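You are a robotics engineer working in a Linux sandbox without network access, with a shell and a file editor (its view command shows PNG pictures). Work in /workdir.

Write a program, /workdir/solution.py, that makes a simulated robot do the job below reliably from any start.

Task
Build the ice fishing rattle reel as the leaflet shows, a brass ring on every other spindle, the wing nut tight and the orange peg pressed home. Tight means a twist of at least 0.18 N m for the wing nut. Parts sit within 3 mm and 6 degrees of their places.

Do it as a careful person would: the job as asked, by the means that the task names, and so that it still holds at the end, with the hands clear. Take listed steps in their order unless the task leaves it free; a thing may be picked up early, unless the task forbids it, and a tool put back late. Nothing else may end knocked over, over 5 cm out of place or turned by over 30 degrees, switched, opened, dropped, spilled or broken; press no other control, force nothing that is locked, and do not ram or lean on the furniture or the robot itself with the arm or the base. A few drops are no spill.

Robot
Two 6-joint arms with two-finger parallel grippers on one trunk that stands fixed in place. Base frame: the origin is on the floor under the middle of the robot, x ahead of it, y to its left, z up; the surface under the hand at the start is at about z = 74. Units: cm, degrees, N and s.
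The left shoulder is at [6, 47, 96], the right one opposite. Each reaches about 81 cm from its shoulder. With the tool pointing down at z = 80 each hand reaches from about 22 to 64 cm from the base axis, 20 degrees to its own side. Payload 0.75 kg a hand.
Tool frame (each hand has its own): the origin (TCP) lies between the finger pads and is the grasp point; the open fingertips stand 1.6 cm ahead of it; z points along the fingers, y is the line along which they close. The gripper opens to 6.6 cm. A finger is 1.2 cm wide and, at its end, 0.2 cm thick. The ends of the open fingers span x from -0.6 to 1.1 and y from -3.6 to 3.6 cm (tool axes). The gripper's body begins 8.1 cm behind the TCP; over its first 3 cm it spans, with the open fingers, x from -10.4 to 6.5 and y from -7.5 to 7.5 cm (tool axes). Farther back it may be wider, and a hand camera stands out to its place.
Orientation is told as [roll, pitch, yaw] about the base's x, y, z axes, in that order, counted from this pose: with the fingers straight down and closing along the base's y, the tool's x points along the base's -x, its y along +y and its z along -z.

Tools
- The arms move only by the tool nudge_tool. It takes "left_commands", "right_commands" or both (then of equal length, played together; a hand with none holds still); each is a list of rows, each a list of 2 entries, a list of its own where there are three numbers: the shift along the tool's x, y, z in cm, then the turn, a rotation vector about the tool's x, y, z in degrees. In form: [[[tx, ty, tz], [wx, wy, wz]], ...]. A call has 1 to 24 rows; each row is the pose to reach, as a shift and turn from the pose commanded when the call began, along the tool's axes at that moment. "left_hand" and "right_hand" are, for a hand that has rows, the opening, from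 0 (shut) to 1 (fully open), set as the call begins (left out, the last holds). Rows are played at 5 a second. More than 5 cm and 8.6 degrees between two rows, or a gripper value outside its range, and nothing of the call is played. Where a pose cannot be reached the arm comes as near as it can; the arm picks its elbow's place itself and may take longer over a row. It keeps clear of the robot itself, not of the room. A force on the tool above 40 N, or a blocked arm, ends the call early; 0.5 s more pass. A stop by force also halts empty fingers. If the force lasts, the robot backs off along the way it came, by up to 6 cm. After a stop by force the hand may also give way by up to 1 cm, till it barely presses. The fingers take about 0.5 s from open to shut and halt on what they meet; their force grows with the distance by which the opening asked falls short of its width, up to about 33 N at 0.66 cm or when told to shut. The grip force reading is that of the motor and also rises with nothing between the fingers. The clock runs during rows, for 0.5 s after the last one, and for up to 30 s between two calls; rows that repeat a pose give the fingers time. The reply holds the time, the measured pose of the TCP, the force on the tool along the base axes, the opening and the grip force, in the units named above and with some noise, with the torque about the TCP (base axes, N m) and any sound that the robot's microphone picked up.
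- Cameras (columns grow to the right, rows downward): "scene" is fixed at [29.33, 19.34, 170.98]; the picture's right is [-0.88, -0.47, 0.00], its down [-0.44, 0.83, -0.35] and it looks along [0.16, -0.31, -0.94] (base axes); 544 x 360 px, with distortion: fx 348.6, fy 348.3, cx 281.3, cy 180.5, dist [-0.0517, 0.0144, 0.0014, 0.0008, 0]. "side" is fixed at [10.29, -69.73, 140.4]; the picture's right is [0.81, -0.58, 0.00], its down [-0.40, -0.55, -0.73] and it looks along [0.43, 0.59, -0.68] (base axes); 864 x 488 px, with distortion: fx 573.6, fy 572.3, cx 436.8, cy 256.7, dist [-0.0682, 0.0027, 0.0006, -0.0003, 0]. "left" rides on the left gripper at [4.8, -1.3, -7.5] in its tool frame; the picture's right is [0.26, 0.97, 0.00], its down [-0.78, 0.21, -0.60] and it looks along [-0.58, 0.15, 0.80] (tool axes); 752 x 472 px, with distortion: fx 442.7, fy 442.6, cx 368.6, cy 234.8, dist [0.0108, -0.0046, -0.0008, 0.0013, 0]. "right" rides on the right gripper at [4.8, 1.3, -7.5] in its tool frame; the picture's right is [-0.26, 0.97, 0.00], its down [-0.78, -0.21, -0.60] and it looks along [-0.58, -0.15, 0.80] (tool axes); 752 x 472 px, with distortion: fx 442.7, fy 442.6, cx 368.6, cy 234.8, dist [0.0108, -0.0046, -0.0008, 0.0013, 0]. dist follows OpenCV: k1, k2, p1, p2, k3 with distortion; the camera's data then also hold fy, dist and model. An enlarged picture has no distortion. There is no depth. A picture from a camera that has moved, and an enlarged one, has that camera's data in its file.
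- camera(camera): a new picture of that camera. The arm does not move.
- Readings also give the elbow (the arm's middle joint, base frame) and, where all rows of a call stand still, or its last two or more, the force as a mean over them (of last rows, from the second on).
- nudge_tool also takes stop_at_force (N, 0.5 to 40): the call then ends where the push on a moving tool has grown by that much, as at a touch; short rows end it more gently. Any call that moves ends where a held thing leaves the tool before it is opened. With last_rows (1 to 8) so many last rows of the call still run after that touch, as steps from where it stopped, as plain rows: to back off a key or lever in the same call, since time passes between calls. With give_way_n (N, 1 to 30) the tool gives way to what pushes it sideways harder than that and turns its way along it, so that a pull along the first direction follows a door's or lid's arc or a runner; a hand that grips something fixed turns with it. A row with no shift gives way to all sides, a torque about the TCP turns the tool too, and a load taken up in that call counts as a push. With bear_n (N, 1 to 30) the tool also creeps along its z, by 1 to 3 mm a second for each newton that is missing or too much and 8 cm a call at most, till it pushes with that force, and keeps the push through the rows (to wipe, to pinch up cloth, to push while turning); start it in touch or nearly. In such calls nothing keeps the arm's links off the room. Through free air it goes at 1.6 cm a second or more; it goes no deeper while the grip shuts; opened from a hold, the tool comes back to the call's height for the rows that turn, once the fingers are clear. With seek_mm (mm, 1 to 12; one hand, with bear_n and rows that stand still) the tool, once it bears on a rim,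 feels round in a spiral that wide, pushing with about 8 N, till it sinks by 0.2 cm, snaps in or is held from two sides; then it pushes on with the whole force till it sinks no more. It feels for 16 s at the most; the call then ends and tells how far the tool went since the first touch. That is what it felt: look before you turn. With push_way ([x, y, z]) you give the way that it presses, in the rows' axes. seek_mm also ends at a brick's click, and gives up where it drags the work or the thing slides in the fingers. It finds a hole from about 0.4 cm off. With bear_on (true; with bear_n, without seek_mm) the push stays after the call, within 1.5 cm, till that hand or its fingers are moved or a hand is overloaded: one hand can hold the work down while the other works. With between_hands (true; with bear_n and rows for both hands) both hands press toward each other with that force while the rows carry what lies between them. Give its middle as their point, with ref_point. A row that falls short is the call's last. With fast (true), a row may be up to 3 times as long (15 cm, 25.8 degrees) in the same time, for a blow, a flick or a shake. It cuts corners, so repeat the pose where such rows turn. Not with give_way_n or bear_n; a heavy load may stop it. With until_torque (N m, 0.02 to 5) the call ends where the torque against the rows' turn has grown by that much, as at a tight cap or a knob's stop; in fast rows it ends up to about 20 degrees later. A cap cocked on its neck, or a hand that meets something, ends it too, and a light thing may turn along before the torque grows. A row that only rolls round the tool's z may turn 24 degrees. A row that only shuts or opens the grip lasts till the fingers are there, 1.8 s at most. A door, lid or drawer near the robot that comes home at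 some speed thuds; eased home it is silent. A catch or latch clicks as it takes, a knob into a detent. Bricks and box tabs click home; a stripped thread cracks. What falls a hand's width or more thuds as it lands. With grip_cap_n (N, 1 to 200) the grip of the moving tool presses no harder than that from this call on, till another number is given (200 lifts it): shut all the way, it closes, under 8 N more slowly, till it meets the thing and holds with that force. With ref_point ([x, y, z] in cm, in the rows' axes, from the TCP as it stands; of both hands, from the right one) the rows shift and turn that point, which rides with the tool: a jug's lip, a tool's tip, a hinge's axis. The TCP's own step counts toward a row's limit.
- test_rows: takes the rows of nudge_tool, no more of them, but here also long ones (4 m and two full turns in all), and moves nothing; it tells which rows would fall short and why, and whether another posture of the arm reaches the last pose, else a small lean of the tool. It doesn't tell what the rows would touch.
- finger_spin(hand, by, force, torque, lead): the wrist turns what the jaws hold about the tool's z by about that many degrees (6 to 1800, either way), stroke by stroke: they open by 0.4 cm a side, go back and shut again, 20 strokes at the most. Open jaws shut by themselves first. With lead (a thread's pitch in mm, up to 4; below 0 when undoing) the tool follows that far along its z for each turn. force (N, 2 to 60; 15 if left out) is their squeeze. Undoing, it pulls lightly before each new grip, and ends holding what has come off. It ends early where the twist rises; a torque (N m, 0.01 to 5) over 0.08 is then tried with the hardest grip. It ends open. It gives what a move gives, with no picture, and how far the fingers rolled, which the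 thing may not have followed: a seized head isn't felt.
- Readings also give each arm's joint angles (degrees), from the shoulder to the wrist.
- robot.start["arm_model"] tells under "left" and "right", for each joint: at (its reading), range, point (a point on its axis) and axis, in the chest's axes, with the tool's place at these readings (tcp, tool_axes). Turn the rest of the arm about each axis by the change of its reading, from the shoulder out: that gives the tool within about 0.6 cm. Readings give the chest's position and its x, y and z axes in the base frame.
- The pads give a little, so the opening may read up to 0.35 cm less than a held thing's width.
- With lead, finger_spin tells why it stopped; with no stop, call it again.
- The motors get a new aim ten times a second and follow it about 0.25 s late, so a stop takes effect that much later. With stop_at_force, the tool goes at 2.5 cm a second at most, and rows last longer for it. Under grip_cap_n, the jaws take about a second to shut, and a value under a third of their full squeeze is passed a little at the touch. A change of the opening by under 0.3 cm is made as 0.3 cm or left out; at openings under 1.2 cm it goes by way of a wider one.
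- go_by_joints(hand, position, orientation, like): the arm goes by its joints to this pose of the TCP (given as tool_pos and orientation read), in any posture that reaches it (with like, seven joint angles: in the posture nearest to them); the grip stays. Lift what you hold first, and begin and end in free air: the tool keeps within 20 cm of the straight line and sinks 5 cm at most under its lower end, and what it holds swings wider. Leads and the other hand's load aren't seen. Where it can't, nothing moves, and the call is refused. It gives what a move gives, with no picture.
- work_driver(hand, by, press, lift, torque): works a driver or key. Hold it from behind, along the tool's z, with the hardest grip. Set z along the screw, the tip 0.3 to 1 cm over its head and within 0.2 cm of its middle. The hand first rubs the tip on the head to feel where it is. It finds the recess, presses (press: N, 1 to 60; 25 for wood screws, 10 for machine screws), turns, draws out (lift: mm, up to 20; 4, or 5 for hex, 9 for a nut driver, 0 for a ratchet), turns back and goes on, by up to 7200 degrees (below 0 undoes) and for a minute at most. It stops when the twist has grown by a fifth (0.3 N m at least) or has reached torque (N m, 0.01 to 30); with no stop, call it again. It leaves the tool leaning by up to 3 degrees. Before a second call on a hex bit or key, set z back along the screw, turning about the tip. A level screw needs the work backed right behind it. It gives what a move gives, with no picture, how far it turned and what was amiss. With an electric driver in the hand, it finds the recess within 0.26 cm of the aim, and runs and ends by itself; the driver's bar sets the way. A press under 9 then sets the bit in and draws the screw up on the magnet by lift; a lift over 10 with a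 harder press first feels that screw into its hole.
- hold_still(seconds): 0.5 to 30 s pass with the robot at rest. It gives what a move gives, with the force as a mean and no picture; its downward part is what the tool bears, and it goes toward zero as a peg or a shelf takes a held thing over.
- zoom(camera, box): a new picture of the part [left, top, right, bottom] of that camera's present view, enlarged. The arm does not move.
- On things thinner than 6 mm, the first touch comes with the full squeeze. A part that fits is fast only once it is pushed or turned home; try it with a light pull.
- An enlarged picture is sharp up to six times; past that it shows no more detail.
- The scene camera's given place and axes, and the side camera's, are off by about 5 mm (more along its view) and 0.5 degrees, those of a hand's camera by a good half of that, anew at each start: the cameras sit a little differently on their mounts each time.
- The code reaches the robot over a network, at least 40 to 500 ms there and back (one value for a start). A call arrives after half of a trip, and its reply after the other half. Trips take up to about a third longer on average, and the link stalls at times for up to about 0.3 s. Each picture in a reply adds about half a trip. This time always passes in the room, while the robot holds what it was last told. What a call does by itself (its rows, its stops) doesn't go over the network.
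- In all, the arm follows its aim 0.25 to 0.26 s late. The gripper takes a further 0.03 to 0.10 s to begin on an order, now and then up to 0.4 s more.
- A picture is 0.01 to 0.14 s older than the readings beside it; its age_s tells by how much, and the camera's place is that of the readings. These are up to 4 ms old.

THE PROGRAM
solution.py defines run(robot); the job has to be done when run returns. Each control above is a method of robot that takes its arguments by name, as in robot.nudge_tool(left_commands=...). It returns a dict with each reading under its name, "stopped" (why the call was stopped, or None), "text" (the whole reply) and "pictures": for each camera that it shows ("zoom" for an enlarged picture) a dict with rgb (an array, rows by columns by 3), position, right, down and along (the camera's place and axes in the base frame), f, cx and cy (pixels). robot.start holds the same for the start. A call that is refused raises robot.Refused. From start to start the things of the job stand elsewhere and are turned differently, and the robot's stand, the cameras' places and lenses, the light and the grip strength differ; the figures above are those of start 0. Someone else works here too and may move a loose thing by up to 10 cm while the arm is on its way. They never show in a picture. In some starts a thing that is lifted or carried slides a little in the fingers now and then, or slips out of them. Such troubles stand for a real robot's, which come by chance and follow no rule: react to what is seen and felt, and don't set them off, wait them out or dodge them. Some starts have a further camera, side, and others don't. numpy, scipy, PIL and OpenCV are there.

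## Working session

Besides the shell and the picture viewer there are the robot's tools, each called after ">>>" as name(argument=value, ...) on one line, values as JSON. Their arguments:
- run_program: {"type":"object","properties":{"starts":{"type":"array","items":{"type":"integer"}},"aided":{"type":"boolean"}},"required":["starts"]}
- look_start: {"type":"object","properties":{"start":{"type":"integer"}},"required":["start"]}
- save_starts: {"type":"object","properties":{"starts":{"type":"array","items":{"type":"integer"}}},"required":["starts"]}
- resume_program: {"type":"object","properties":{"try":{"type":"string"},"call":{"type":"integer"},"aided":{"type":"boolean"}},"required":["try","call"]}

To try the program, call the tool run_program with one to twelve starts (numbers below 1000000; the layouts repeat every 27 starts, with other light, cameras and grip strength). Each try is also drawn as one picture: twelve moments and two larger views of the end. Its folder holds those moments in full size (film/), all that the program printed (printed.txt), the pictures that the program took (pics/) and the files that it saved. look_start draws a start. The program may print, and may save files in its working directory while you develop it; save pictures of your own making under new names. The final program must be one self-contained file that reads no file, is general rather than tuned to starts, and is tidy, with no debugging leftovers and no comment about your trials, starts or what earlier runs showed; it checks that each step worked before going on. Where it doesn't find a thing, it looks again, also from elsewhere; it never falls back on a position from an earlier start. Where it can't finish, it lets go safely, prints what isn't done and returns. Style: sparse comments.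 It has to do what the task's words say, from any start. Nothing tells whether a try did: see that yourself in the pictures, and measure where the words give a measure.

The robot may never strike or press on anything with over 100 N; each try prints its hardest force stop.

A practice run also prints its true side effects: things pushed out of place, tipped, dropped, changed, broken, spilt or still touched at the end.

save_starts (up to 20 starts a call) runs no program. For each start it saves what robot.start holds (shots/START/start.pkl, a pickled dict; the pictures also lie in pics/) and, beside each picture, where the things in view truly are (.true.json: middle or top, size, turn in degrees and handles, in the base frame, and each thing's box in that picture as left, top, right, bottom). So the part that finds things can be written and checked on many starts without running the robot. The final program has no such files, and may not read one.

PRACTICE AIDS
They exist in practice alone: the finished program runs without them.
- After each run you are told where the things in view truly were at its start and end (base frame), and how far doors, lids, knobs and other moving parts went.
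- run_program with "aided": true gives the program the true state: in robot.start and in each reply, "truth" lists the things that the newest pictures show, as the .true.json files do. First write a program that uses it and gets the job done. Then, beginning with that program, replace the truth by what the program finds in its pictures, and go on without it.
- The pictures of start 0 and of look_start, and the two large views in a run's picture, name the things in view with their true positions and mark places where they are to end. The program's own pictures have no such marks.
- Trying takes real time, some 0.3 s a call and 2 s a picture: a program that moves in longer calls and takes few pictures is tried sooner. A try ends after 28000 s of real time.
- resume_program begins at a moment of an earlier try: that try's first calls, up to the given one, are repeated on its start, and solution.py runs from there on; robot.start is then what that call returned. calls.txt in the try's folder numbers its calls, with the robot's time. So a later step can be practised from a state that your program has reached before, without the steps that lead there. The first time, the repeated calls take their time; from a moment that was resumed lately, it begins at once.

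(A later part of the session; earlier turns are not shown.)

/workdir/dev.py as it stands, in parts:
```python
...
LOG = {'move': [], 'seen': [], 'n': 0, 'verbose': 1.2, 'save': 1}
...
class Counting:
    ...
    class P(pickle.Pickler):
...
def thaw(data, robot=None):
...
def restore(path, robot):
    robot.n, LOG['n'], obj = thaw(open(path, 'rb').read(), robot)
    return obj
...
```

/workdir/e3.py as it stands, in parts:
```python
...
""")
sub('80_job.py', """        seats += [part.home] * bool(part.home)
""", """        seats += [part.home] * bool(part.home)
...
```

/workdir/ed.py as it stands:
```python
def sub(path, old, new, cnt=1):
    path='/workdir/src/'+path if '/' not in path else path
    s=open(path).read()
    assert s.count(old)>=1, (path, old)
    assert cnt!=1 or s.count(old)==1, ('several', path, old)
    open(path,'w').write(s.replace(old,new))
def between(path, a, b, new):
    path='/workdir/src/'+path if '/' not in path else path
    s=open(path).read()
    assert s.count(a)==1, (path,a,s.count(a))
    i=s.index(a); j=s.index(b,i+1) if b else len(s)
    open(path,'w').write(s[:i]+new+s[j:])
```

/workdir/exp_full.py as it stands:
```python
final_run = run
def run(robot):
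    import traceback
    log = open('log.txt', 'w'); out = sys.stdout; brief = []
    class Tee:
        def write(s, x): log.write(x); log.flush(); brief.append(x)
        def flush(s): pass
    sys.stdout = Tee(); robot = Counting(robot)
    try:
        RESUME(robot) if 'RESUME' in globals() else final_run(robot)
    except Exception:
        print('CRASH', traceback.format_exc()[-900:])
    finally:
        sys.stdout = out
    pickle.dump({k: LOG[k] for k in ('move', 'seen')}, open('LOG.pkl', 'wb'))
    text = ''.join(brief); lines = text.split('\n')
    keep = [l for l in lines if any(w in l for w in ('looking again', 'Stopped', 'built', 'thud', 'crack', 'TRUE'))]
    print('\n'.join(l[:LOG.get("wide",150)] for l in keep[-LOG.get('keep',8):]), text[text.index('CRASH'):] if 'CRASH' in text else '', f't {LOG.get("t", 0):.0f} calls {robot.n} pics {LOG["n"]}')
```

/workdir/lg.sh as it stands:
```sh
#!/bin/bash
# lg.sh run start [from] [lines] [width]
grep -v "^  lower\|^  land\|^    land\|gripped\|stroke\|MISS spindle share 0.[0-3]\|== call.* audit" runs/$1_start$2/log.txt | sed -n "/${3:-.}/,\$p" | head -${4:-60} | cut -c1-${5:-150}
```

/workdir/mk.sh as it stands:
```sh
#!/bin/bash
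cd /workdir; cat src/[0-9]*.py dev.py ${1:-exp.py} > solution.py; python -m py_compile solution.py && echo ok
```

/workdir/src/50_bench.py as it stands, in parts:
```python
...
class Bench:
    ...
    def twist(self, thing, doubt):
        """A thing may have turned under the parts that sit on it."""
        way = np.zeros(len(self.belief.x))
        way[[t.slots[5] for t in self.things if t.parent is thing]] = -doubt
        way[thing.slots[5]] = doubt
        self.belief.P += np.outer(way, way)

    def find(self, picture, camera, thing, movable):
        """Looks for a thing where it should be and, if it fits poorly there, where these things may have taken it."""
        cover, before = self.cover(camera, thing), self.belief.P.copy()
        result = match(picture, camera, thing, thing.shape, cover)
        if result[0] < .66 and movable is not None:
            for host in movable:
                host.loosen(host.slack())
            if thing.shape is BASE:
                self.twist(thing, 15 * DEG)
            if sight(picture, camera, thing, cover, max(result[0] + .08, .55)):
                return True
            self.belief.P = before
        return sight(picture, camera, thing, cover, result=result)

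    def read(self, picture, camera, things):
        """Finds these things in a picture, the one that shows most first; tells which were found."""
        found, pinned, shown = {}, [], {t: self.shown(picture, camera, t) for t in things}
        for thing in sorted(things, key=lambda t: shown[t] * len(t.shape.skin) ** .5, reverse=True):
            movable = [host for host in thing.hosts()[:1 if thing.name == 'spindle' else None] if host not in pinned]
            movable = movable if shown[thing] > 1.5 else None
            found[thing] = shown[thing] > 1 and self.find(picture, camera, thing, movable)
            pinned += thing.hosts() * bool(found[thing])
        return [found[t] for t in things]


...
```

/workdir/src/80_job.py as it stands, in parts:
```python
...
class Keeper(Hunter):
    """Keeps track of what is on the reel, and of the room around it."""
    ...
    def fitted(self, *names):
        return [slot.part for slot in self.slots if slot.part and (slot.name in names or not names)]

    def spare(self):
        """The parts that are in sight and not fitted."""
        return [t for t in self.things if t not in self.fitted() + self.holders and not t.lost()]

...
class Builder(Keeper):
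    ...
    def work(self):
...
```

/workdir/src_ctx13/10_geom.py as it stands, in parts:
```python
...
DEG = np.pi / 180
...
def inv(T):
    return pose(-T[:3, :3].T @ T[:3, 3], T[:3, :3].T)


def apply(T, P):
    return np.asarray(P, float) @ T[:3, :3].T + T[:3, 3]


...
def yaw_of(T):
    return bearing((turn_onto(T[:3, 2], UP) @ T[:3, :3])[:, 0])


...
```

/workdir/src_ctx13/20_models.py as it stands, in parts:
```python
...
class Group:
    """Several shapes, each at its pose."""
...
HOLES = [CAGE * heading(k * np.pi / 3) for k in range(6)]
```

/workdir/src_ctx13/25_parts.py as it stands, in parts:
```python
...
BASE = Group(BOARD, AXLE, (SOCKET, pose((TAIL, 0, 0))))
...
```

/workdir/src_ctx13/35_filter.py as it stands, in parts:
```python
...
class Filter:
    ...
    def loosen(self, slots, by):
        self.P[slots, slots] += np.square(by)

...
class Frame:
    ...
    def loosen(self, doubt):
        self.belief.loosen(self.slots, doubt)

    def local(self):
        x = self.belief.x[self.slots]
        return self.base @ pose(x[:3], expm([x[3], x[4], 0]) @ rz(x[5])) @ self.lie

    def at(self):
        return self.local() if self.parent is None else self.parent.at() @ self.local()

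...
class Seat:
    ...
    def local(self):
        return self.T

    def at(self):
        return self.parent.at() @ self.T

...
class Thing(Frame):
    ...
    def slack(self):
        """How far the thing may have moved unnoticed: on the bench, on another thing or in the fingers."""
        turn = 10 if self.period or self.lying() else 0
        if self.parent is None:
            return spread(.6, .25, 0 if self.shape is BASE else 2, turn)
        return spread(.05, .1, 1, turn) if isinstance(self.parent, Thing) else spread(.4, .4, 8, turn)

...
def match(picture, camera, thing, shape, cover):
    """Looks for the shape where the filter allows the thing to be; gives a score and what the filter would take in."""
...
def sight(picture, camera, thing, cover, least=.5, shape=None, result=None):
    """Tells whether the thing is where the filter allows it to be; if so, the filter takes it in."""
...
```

```bash
cd /workdir; cp src_ctx13/80_job.py src/80_job.py; cat > /tmp/e2.py <<'E'
from ed import *
between('50_bench.py', "    def find(self, picture", "    def read(self", '''    def riders(self, thing):
        """The parts that are matched along with a thing, since they tell how it is turned."""
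        return []

    def find(self, picture, camera, thing, movable):
        """Looks for a thing where it should be and, if it fits poorly there, where these things may have taken it."""
        riders, before = self.riders(thing), self.belief.P.copy()
        shape = Group(thing.shape, *[(t.shape, t.local()) for t in riders]) if riders else thing.shape
        cover = self.cover(camera, thing, *riders)
        result = match(picture, camera, thing, shape, cover)
        if result[0] < .66 and movable is not None:
            for host in movable:
                host.loosen(host.slack())
            if thing.shape is BASE:
                self.twist(thing, 15 * DEG)
            if sight(picture, camera, thing, cover, max(result[0] + .08, .55), shape):
                return True
            self.belief.P = before
        return sight(picture, camera, thing, cover, shape=shape, result=result)

''')
sub('80_job.py', '''    def spare(self):
''', '''    def riders(self, thing):
        return self.fitted('spindle') if thing is self.cage else []

    def spare(self):
''')
E
PYTHONPATH=/workdir python /tmp/e2.py
cat > /tmp/t3.py <<'E'
import sys,time
sys.path.insert(0,'/workdir')
from lib import *
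import lib, multiprocessing as mp
LOG['save']=0; LOG['verbose']=0
Bench.read=plain_read
new=Keeper.riders
def one(f):
    data=open(f,'rb').read()
    try: b,pic,cam,things=thaw(data)
    except Exception as e: return None
    if not b.cage or b.cage not in things or not b.fitted('spindle'): return None
    out=[]
    for r in (Bench.riders,new):
        Keeper.riders=r
        b,pic,cam,things=thaw(data); y0=yaw_of(b.cage.at())
        sc=[]
        def T(kind,*a,**k):
            if kind=='cand' and a[0] is b.cage: sc.append(a[4])
        lib.TRACE=T
        t=time.time(); found=b.read(pic,cam,things); t=time.time()-t
        V=inv(cam.at())@b.cage.at()
        out.append((''.join('.X'[not x] for x in found),max(sc+[0]),len(sc),(yaw_of(b.cage.at())-y0)/DEG,V,t))
    o,n=out
    d=max(np.linalg.norm((apply(inv(o[4])@n[4],h)-h)[:2]) for h in HOLES)
    return f'{f[5:-4]:22s} n{len(b.fitted("spindle"))} {things[0].name[:7]:7s} {o[0]:10s} {n[0]:10s} {o[1]:.2f}/{o[2]} {n[1]:.2f}/{n[2]} yaw {o[3]:5.1f} {n[3]:5.1f} d {d:.2f} t {o[5]:.1f} {n[5]:.1f}'
fs=sorted(glob.glob('runs/07[3-6]_start*/pre*.pkl'))
fs=[f for f in fs if not ('076_start389' in f and int(f[-7:-4])>55)]
print(len(fs))
with mp.Pool(os.cpu_count()) as p:
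    for r in p.imap(one,fs):
        if r: print(r,flush=True)
E
nproc; OMP_NUM_THREADS=1 OPENBLAS_NUM_THREADS=1 timeout 560 python /tmp/t3.py > /tmp/t3.out 2>&1; wc -l /tmp/t3.out; head -150 /tmp/t3.out
```

```text
2
39 /tmp/t3.out
172
075_start386/pre048    n6 ring    ...        ...        0.64/2 0.80/2 yaw  -0.2  -0.1 d 0.06 t 0.3 0.3
075_start386/pre054    n6 disc    .X.X...XX  .X.X...XX  0.00/0 0.00/0 yaw   0.4   0.4 d 0.00 t 1.1 1.1
075_start387/pre027    n1 spindle ...        ...        0.89/2 0.84/2 yaw  -0.1  -0.1 d 0.01 t 0.3 0.3
075_start387/pre048    n6 ring    ...        ...        0.78/6 0.70/2 yaw   0.1  -0.5 d 0.07 t 1.2 0.4
075_start387/pre054    n6 disc    .X.X...XX  .X.X...XX  0.00/0 0.00/0 yaw   0.2   0.2 d 0.00 t 1.1 1.1
075_start388/pre058    n6 disc    .X.XX...X  .X.XX...X  0.00/0 0.00/0 yaw   0.4   0.4 d 0.00 t 1.1 1.1
076_start389/pre044    n6 ring    ...        ...        0.81/6 0.69/6 yaw  -1.8   0.0 d 0.19 t 1.2 2.3
076_start389/pre047    n6 ring    ..X        ...        0.79/6 0.80/6 yaw -16.2   1.6 d 1.39 t 1.3 2.2
076_start389/pre048    n6 ring    X.X        X..        0.68/8 0.85/8 yaw  -7.8  18.2 d 1.98 t 2.0 2.8
076_start389/pre049    n6 ring    .XX        X..        0.46/8 0.77/8 yaw   3.0  26.3 d 2.68 t 1.8 2.5
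076_start389/pre051    n6 ring    .XX        ...        0.42/8 0.71/8 yaw  -0.0  23.0 d 2.67 t 2.2 4.0
076_start389/pre052    n6 ring    ..X        ...        0.87/4 0.89/8 yaw   0.9  22.8 d 1.79 t 0.8 1.9
076_start389/pre053    n6 ring    .XX        X..        0.46/8 0.62/8 yaw  -1.1  21.4 d 2.06 t 1.9 2.9
076_start389/pre054    n6 disc    .XXXXXXXX. ....X...XX 0.80/4 0.73/8 yaw  -2.0  22.1 d 1.87 t 2.6 3.1
076_start389/pre055    n6 disc    .XXXXXX.X  ....X...X  0.71/4 0.65/8 yaw  -1.2  24.2 d 1.96 t 2.6 2.9
076_start390/pre027    n1 spindle ...        ...        0.92/2 0.87/2 yaw  -0.1  -0.1 d 0.01 t 0.4 0.4
076_start391/pre047    n6 ring    ...        ...        0.79/6 0.70/2 yaw   2.4  -0.8 d 0.27 t 1.2 0.3
076_start391/pre048    n6 ring    ..X        ..X        0.84/4 0.63/8 yaw   1.0  -3.3 d 0.36 t 0.6 2.3
076_start391/pre050    n6 ring    ...        ...        0.85/4 0.82/4 yaw  -3.3  -4.0 d 0.06 t 0.4 0.6
076_start391/pre052    n6 disc    .X........ .X........ 0.82/2 0.68/6 yaw  -0.3  -0.8 d 0.05 t 1.8 2.8
076_start391/pre053    n6 disc    .X         .X         0.88/2 0.67/6 yaw   0.0  -0.0 d 0.01 t 0.3 1.1
076_start391/pre054    n6 disc    .X         ..         0.67/6 0.73/2 yaw   0.6  -0.1 d 0.09 t 1.0 0.5
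076_start391/pre055    n6 disc    .X         .X         0.87/2 0.77/2 yaw   0.1  -0.5 d 0.05 t 0.5 0.6
076_start391/pre056    n5 reel ar ..X.....X....X ..X.....X....X 0.75/4 0.74/4 yaw  -0.9  -0.4 d 0.06 t 2.3 2.4
076_start391/pre063    n6 disc    .X.X...XX  .X.X...XX  0.00/0 0.00/0 yaw  -0.3  -0.3 d 0.00 t 1.1 1.1
076_start392/pre031    n2 spindle ...        ...        0.82/2 0.78/2 yaw   0.1  -0.1 d 0.04 t 0.6 0.6
076_start393/pre028    n1 spindle ...        ...        0.80/2 0.77/2 yaw   0.0   0.1 d 0.01 t 0.3 0.3
076_start394/pre053    n6 disc    .X....XXX  .X....XXX  0.00/0 0.00/0 yaw   0.2   0.2 d 0.00 t 1.0 1.1
076_start395/pre058    n6 disc    .........  .........  0.89/4 0.87/4 yaw   0.8   0.8 d 0.01 t 1.9 2.0
076_start395/pre059    n6 disc    .X.XXX..X  .X.XXX..X  0.00/0 0.00/0 yaw  -0.8  -0.8 d 0.00 t 0.9 0.9
076_start396/pre030    n1 spindle ...        ...        0.79/2 0.75/2 yaw  -0.0  -0.1 d 0.02 t 1.2 1.3
076_start396/pre049    n6 ring    ...        ...        0.83/4 0.75/4 yaw  -1.1   0.0 d 0.11 t 0.5 0.7
076_start397/pre050    n6 ring    ...        ...        0.81/4 0.64/8 yaw  -0.5  -1.2 d 0.11 t 0.5 2.1
076_start397/pre053    n6 ring    ...        ...        0.62/8 0.83/4 yaw  -1.8  -0.4 d 0.11 t 1.8 0.8
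076_start399/pre027    n1 spindle ...        ...        0.88/2 0.88/2 yaw  -0.0  -0.1 d 0.02 t 0.3 0.3
076_start406/pre046    n6 ring    ...        ...        0.77/6 0.73/6 yaw   1.9  -0.3 d 0.19 t 1.0 1.3
076_start406/pre047    n6 ring    ...        ...        0.71/4 0.64/8 yaw  -2.8  -1.9 d 0.07 t 0.6 2.8
076_start406/pre052    n6 disc    .........  .........  0.81/4 0.78/4 yaw   1.3   1.1 d 0.05 t 2.0 2.2
```

```bash
cd /workdir; cat exp_full.py > exp_t.py; cat >> exp_t.py <<'E'
def RESUME(robot):
    b=restore('/workdir/runs/076_start389/ck_213.pkl',robot); b.work()
E
./mk.sh exp_t.py; ./lg.sh 076 391 "MOUNT ring" 70 140
```

```text
ok
MOUNT ring (54,2) l tilt 28 w 2.3+1.4 hc 0.1 drop 1 cost 1.3
  doubt ring 0.051 [np.True_, np.True_]
  enter ring 0 0.09
  seated ring [ 0.    0.02 -0.08] 0.6
== call 211 t 460 pic 45 mount ring
MOUNT ring (61,-11) r tilt 28 w 2.3+1.4 hc 0.1 drop 1 cost 1.8
  doubt ring 0.054 [True, True]
  enter ring 0 0.03
  [48] MISS spindle share 0.41 odd 18.4
  seated ring [-0.02 -0.   -0.09] 0.7
== call 228 t 501 pic 48 mount ring
MOUNT ring (61,-32) r tilt 10 w 2.3+1.4 hc 0.0 drop 1 cost 0.9
  [50] seen spindle share 0.86 odd 18.6 [ 0.25 -0.18 -0.03] [ 0.32  0.05 -3.3 ]
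  doubt ring 0.039 [np.True_, np.True_]
  enter ring 0 -0.04
  seated ring [ 0.03 -0.01  0.05] 0.6
  [52] MISS ring share 0.62 odd 0.2
  audit [('spindle', np.int64(1))]
  [53] MISS spindle share 0.52 odd 10.5
  audit [('spindle', np.int64(2))]
  [54] MISS spindle share 0.40 odd 11.1
  [54] MISS spindle share 0.43 odd 11.8
  audit [('spindle', np.int64(3))]
  audit [('spindle', np.int64(4))]
a spindle has left its place; looking again
== call 252 t 553 pic 55 survey
STOCK lost: ['spindle'] located []
  [56] MISS spindle share 0.69 odd 2.4
  [56] MISS spindle share 0.65 odd 0.6
== call 265 t 567 pic 56 straighten
  seated spindle [-0.01  0.01  0.06] 0.5
  audit []
== call 278 t 595 pic 59 mount disc
MOUNT disc (53,32) l tilt 28 w 3.0+1.4 hc 0.1 drop 0 cost 0.8
  doubt disc 0.149 [np.False_, np.False_, np.False_, np.False_, np.False_, np.False_, np.False_, np.False_]
  doubt far 0.121
  enter disc 0 0.03
  [63] seen spindle share 0.61 odd 0.3 [-0.   -0.03 -0.  ] [-0.06  0.05 -0.1 ]
  seated disc [ 0.01 -0.02  0.03] 0.3
== call 297 t 639 pic 63 mount washer
MOUNT washer (35,-24) r tilt 10 w 2.8+1.4 hc 0.0 drop 0.7 cost 3.6
  doubt washer 0.043 [np.True_, np.True_]
  enter washer 0 0.13
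  seated washer [ 0.01 -0.02 -0.06] 0.6
== call 313 t 679 pic 66 mount collar
MOUNT collar (35,-28) r tilt 10 w 2.2+1.4 hc 0.0 drop 0.7 cost 3.1
  [68] MISS reel arm share 0.65 odd 3.3
  doubt collar 0.05 [np.True_, np.True_]
  enter collar 0 0.09
  seated collar [ 0.01  0.02 -0.01] 0.4
== call 329 t 717 pic 69 mount wing nut
MOUNT wing nut (57,-16) r tilt 20 w 3.9+1.4 hc 0.0 drop 0 cost 0.1
  [71] MISS reel arm share 0.50 odd 3.2
  [71] MISS reel arm share 0.50 odd 7.5
  doubt wing nut 0.053 [np.True_, np.False_]
  nut start [0.06 0.05 0.01]
  seated wing nut [-0.01  0.01  0.05] 0.4
== call 343 t 742 pic 73 screw_down
  nut at [-0.01  0.01 12.88] base [38.56 -7.89]
  nut at [-0.01  0.01 12.73] base [38.55 -7.85]
  nut at [-0.    0.   12.55] base [38.53 -7.9 ]
  nut at [ 0.02 -0.01 12.4 ] base [38.54 -7.86]
  nut at [-0.01  0.01 12.21] base [38.44 -7.89]
  nut at [ 0.    0.01 12.13] base [38.45 -7.92]
    turn 4 z 0.42 w 1.50 0.18
    turn 9 z 0.41 w 1.50 0.14
    turn 14 z 0.35 w 1.54 0.16
    turn 19 z 0.31 w 1.54 0.12
    turn 24 z 0.30 w 1.54 0.2
    turn 28 z 0.30 w 1.54 0.26
```

>>> resume_program(try="076_start389", call=213)

```text
start 389: the program ran to its end; ended at 1045 s after 259 calls; force stops 0; side effects: none; picture: runs/077_start389/film.png
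truly, at the start (base frame, cm): reel arm middle [43.0, 24.1, 80.5], turned -90.0 degrees; nylon spacer middle [30.7, 15.2, 74.6], turned 79.0 degrees; reel disc middle [40.4, 55.7, 75.2], turned 3.0 degrees; reel disc middle [57.2, 28.9, 75.2], turned -175.0 degrees; hub sleeve middle [32.6, 28.5, 75.6], turned 65.0 degrees; cage spindle middle [52.5, 5.2, 78.5], turned -126.0 degrees; cage spindle middle [56.1, 2.6, 78.5], turned -126.0 degrees; cage spindle middle [50.1, 2.0, 78.5], turned -126.0 degrees; cage spindle middle [53.7, -0.6, 78.5], turned -126.0 degrees; cage spindle middle [47.8, -1.2, 78.5], turned -126.0 degrees; cage spindle middle [51.3, -3.8, 78.5], turned -126.0 degrees; rattle ring middle [53.5, 14.9, 74.6], turned -39.0 degrees; rattle ring middle [37.6, -2.1, 74.6], turned -91.0 degrees; rattle ring middle [31.0, -14.9, 74.6], turned -50.0 degrees; drag washer middle [25.8, 6.3, 76.2], turned -74.0 degrees; steel collar middle [27.0, 2.0, 76.2], turned -74.0 degrees
truly, at the end (base frame, cm): reel arm middle [40.2, 3.8, 80.5], turned -106.0 degrees; nylon spacer middle [41.9, 9.3, 76.6], turned 136.0 degrees; reel disc middle [41.9, 9.3, 84.0], turned -80.0 degrees; reel disc middle [41.9, 9.3, 78.4], turned 160.0 degrees; hub sleeve middle [41.9, 9.3, 81.2], turned 46.0 degrees; cage spindle middle [42.7, 4.9, 80.5], turned -142.0 degrees; cage spindle middle [38.5, 6.5, 80.5], turned -79.0 degrees; cage spindle middle [46.0, 7.8, 80.5], turned -75.0 degrees; cage spindle middle [37.8, 10.8, 80.5], turned -124.0 degrees; cage spindle middle [45.3, 12.1, 80.5], turned -168.0 degrees; cage spindle middle [41.1, 13.6, 80.5], turned -157.0 degrees; rattle ring middle [45.4, 12.0, 78.8], turned -95.0 degrees; rattle ring middle [42.6,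 5.0, 78.8], turned -21.0 degrees; rattle ring middle [37.8, 10.8, 78.8], turned 4.0 degrees; drag washer middle [41.9, 9.3, 85.4], turned -142.0 degrees; steel collar middle [41.9, 9.3, 85.8], turned -16.0 degrees
the peg slipped out of the fingers; looking again  t 1045 calls 472 pics 83
```

```bash
cd /workdir; ./lg.sh 077 389 . 120 140 | grep -v "turn [0-9]\|nut at"
```

```text
== call 213 t 0 pic 45 mount ring
MOUNT ring (31,-15) l tilt 28 w 2.3+1.4 hc 0.1 drop 1 cost 2.3
  doubt ring 0.044 [True, np.True_]
  enter ring 0 0.08
  seated ring [-0.02  0.01 -0.08] 0.8
== call 228 t 517 pic 48 mount ring
MOUNT ring (44,-24) r tilt 28 w 2.3+1.4 hc 0.1 drop 1 cost 1.7
  doubt ring 0.043 [np.True_, np.True_]
  enter ring 0 -0.07
  seated ring [-0.01  0.06  0.05] 0.4
  audit []
== call 248 t 563 pic 52 mount disc
MOUNT disc (41,55) l tilt 10 w 3.0+1.4 hc 0.0 drop 0 cost 0.1
  doubt disc 0.073 [np.False_, np.False_, np.False_, np.False_, np.False_, np.False_, np.False_, np.False_]
  doubt far 0.112
  enter disc 0 -0.03
  seated disc [-0.01 -0.01  0.01] 0.1
== call 268 t 604 pic 56 mount washer
MOUNT washer (26,6) r tilt 35 w 2.8+1.4 hc 0.2 drop 0.7 cost 3.6
  doubt washer 0.091 [np.True_, np.True_]
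  enter washer 0 0.08
  seated washer [ 0.   -0.01 -0.06] 0.3
== call 286 t 642 pic 59 mount collar
MOUNT collar (27,2) l tilt -10 w 2.2+1.4 hc 0.4 drop 0.7 cost 3.8
  doubt collar 0.042 [np.True_, np.False_]
  enter collar 0 0.18
  seated collar [-0.05  0.01 -0.01] 0.5
== call 302 t 681 pic 62 mount wing nut
MOUNT wing nut (40,-15) r tilt 43 w 3.9+1.4 hc 0.5 drop 0 cost 2.5
  [64] seen reel arm share 0.58 odd 0.0 [-0.  0. -0.] [-0.01 -0.01  0.01]
  doubt wing nut 0.088 [np.True_, np.True_]
  nut start [0.08 0.19 0.15]
  [66] seen reel arm share 0.62 odd 4.1 [-0.03 -0.01  0.02] [-0.02 -0.03  0.01]
  doubt wing nut 0.066 [np.True_, np.True_]
  nut start [0.07 0.15 0.01]
  seated wing nut [-0.01 -0.01  0.09] 0.3
== call 324 t 721 pic 68 screw_down
  tight? twist 0.30 cage 1 nut 58 force 11
  tight? twist 0.36 cage 0 nut 51 force 11
  tail -106.6 0.29
  tail -106.7 0.24
== call 426 t 928 pic 78 mount peg
SHIFT peg (27,29) l tilt -106 w 1.6+1.4 hc 1.0 drop 0 cost 1.8 to [47.73 36.  ] lying
   t 976.6 stopped in row 21 (left hand): the held thing left the tool; the commanded pose is now the measured one
the peg slipped out of the fingers; looking again
== call 433 t 977 pic 79 survey
STOCK lost: [] located [('peg', array([50.43, 39.16, 74.8 ]))]
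== call 447 t 990 pic 80 mount peg
MOUNT peg (50,39) l tilt -46 w 1.6+1.4 hc 0.0 drop 0 cost 1.6
  doubt peg 0.036 [np.True_]
  enter peg 0 0.51
  press 3.0 8.7 False
  press 4.5 11.8 False
  press 6.0 14.7 False
  press 7.5 16.6 False
  press 9.0 20.4 False
   t 1027.4 heard: snap 
  press 10.5 18.1 True
  seated peg [0.01 0.   0.01] 1.4
```

View /workdir/runs/077_start389/film.png

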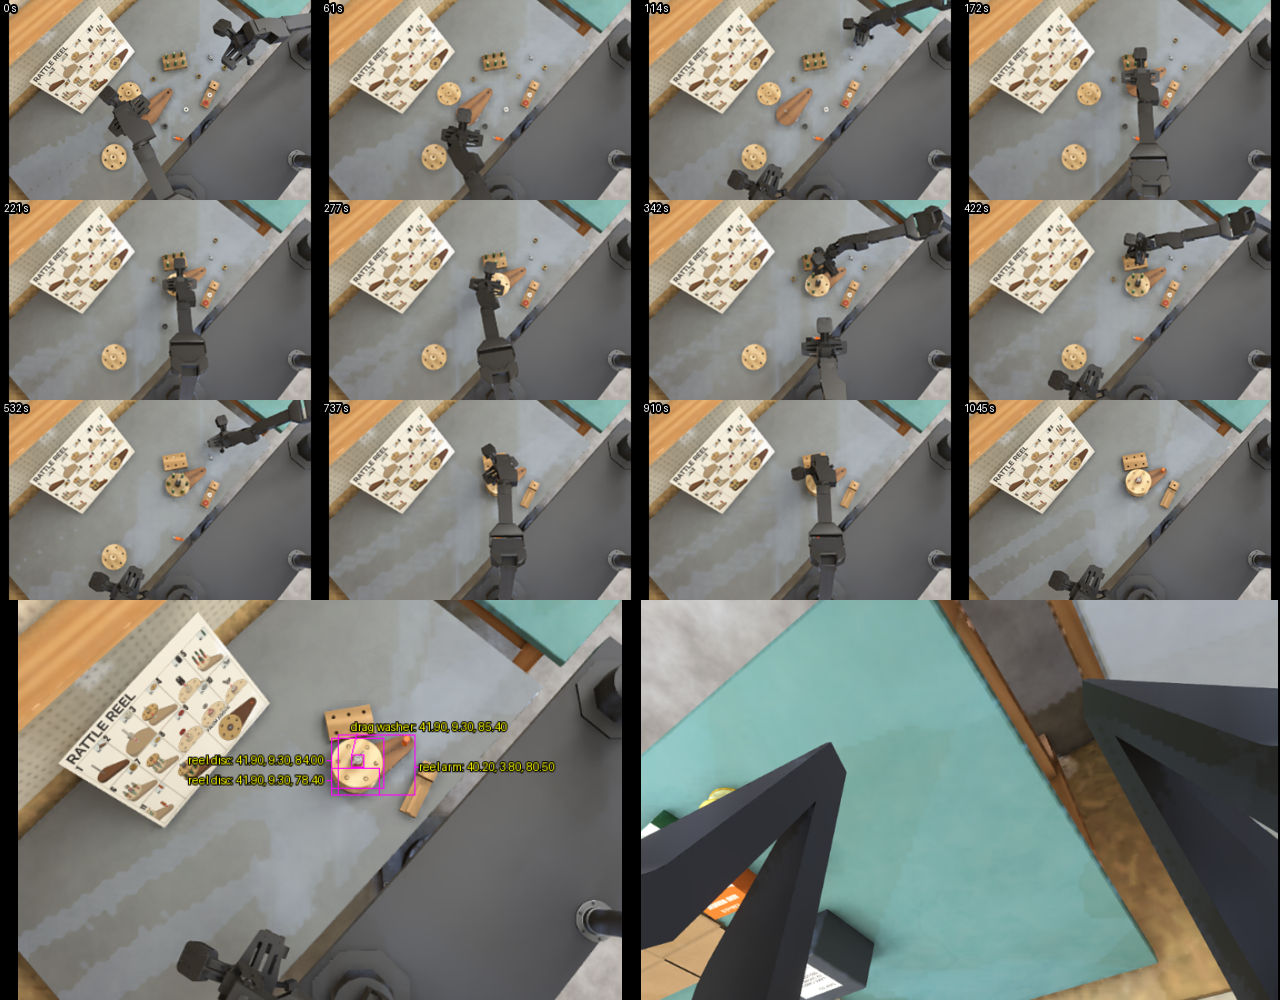

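```bash
cd /workdir; rm -rf src_ctx13; cp -r src src_ctx13; cat final.py | head -60; python final.py; python lint.py solution.py; wc solution.py; grep -n "TRACE\|LOG\b\|open(\|pickle\|truth" solution.py; awk 'length>120' solution.py | wc -l; head -40 solution.py; tail -20 solution.py; grep -n "#" solution.py | grep -v "# ----"; grep -n "print(" solution.py
```

```text
"""Builds the tidy file: src without the TRACE lines."""
import ast,glob,re,sys
text=''.join(open(f).read().rstrip('\n')+'\n\n\n' for f in sorted(glob.glob('/workdir/src/[0-9]*.py')))
lines=[l for l in text.split('\n') if not l.lstrip().startswith('TRACE(')]
text=re.sub(r'\n{4,}','\n\n\n','\n'.join(lines)).rstrip('\n')+'\n'
ast.parse(text)
assert 'TRACE' not in text and 'LOG' not in text
open(sys.argv[1] if len(sys.argv)>1 else '/workdir/solution.py','w').write(text)
print(text.count('\n'),'lines; longest',max(map(len,text.split('\n'))))
2527 lines; longest 120
unused global run
unused local hides 232 {'eye'}
unused local edges 235 {'eye'}
unused local riders 970 {'thing'}
unused local hides 1836 {'eye'}
[]
  2527  15850 124170 solution.py
0
"""Builds the rattle reel with both arms, guided by fitting the parts' shapes to the cameras' pictures.

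Lengths are in cm and angles in radians; a pose is a 4 x 4 matrix.
"""
import bisect
import collections
import contextlib
import copy
import functools
import itertools

import cv2
import numpy as np
from scipy.spatial import ConvexHull, cKDTree

DEG = np.pi / 180
UP = np.array([0., 0., 1.])
TABLE = 74.0


class Trouble(Exception):
    """A step did not work out; the suspect is a thing that may not be where it was thought to be."""

    def __init__(self, message, suspect=None):
        super().__init__(message)
        self.suspect = suspect


# ---------------------------------------------------------------- geometry

def expm(v):
    return cv2.Rodrigues(np.asarray(v, float))[0]


def logm(R):
    v = np.array([R[2, 1] - R[1, 2], R[0, 2] - R[2, 0], R[1, 0] - R[0, 1]]) / 2
    s = np.linalg.norm(v)
    angle = np.arctan2(s, (np.trace(R) - 1) / 2)
    return v * angle / max(s, 1e-12) if angle < 3 else cv2.Rodrigues(np.array(R))[0].ravel()

        """The reel may have turned along with the nut."""
        for thing in (self.base, self.cage, *self.fitted('wing nut')):
            thing.loosen(spread(0, 0, 0, 20))
        for turn in (.6, -.6):
            tail = apply(self.base.at(), [11, 0, 2])
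            if not self.inspect(self.nearest_arm(tail), tail, 28, [self.base], turn, 0)[0]:
                raise Trouble('the reel has turned', self.base)


def run(robot):
    builder = Builder(robot)
    try:
        builder.build()
        print('The rattle reel is built.')
    except Exception as trouble:
        print(f'Stopped: {trouble}. Not done: ' + ', '.join(builder.undone()) + '.')
            builder.let_go()
            builder.use(None)
340:# grip: how high above the part's foot the fingertips take it; period: the turn after which it looks the same;
341:# lies: the ways in which it can rest on the bench, the steadiest first
1230:# Hold: the tool's pose in a part's frame, the part's width there, how much wider the fingers open, and how much deeper
1231:# they aim so as to be sure to touch what a thin part lies on.
1232:# Target: the goal's frame, how the part lies in it, the turn after which the goal is the same, the height at which
1233:# the part meets its seat, and the heights from which it may be let go.
1649:        arm.check_load(arm.narrowed())  # fingers that lose a part over the axle close on that instead
1991:TIGHT, FIRM = .18, .35  # N m: the twist that is asked for, and the reading that is aimed at
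1993:# The leaflet's steps; the seats are on the reel arm or on its first disc, the cage.
1788:                print(trouble)
2248:                print(f'{trouble}; looking again')
2521:        print('The rattle reel is built.')
2523:        print(f'Stopped: {trouble}. Not done: ' + ', '.join(builder.undone()) + '.')
```

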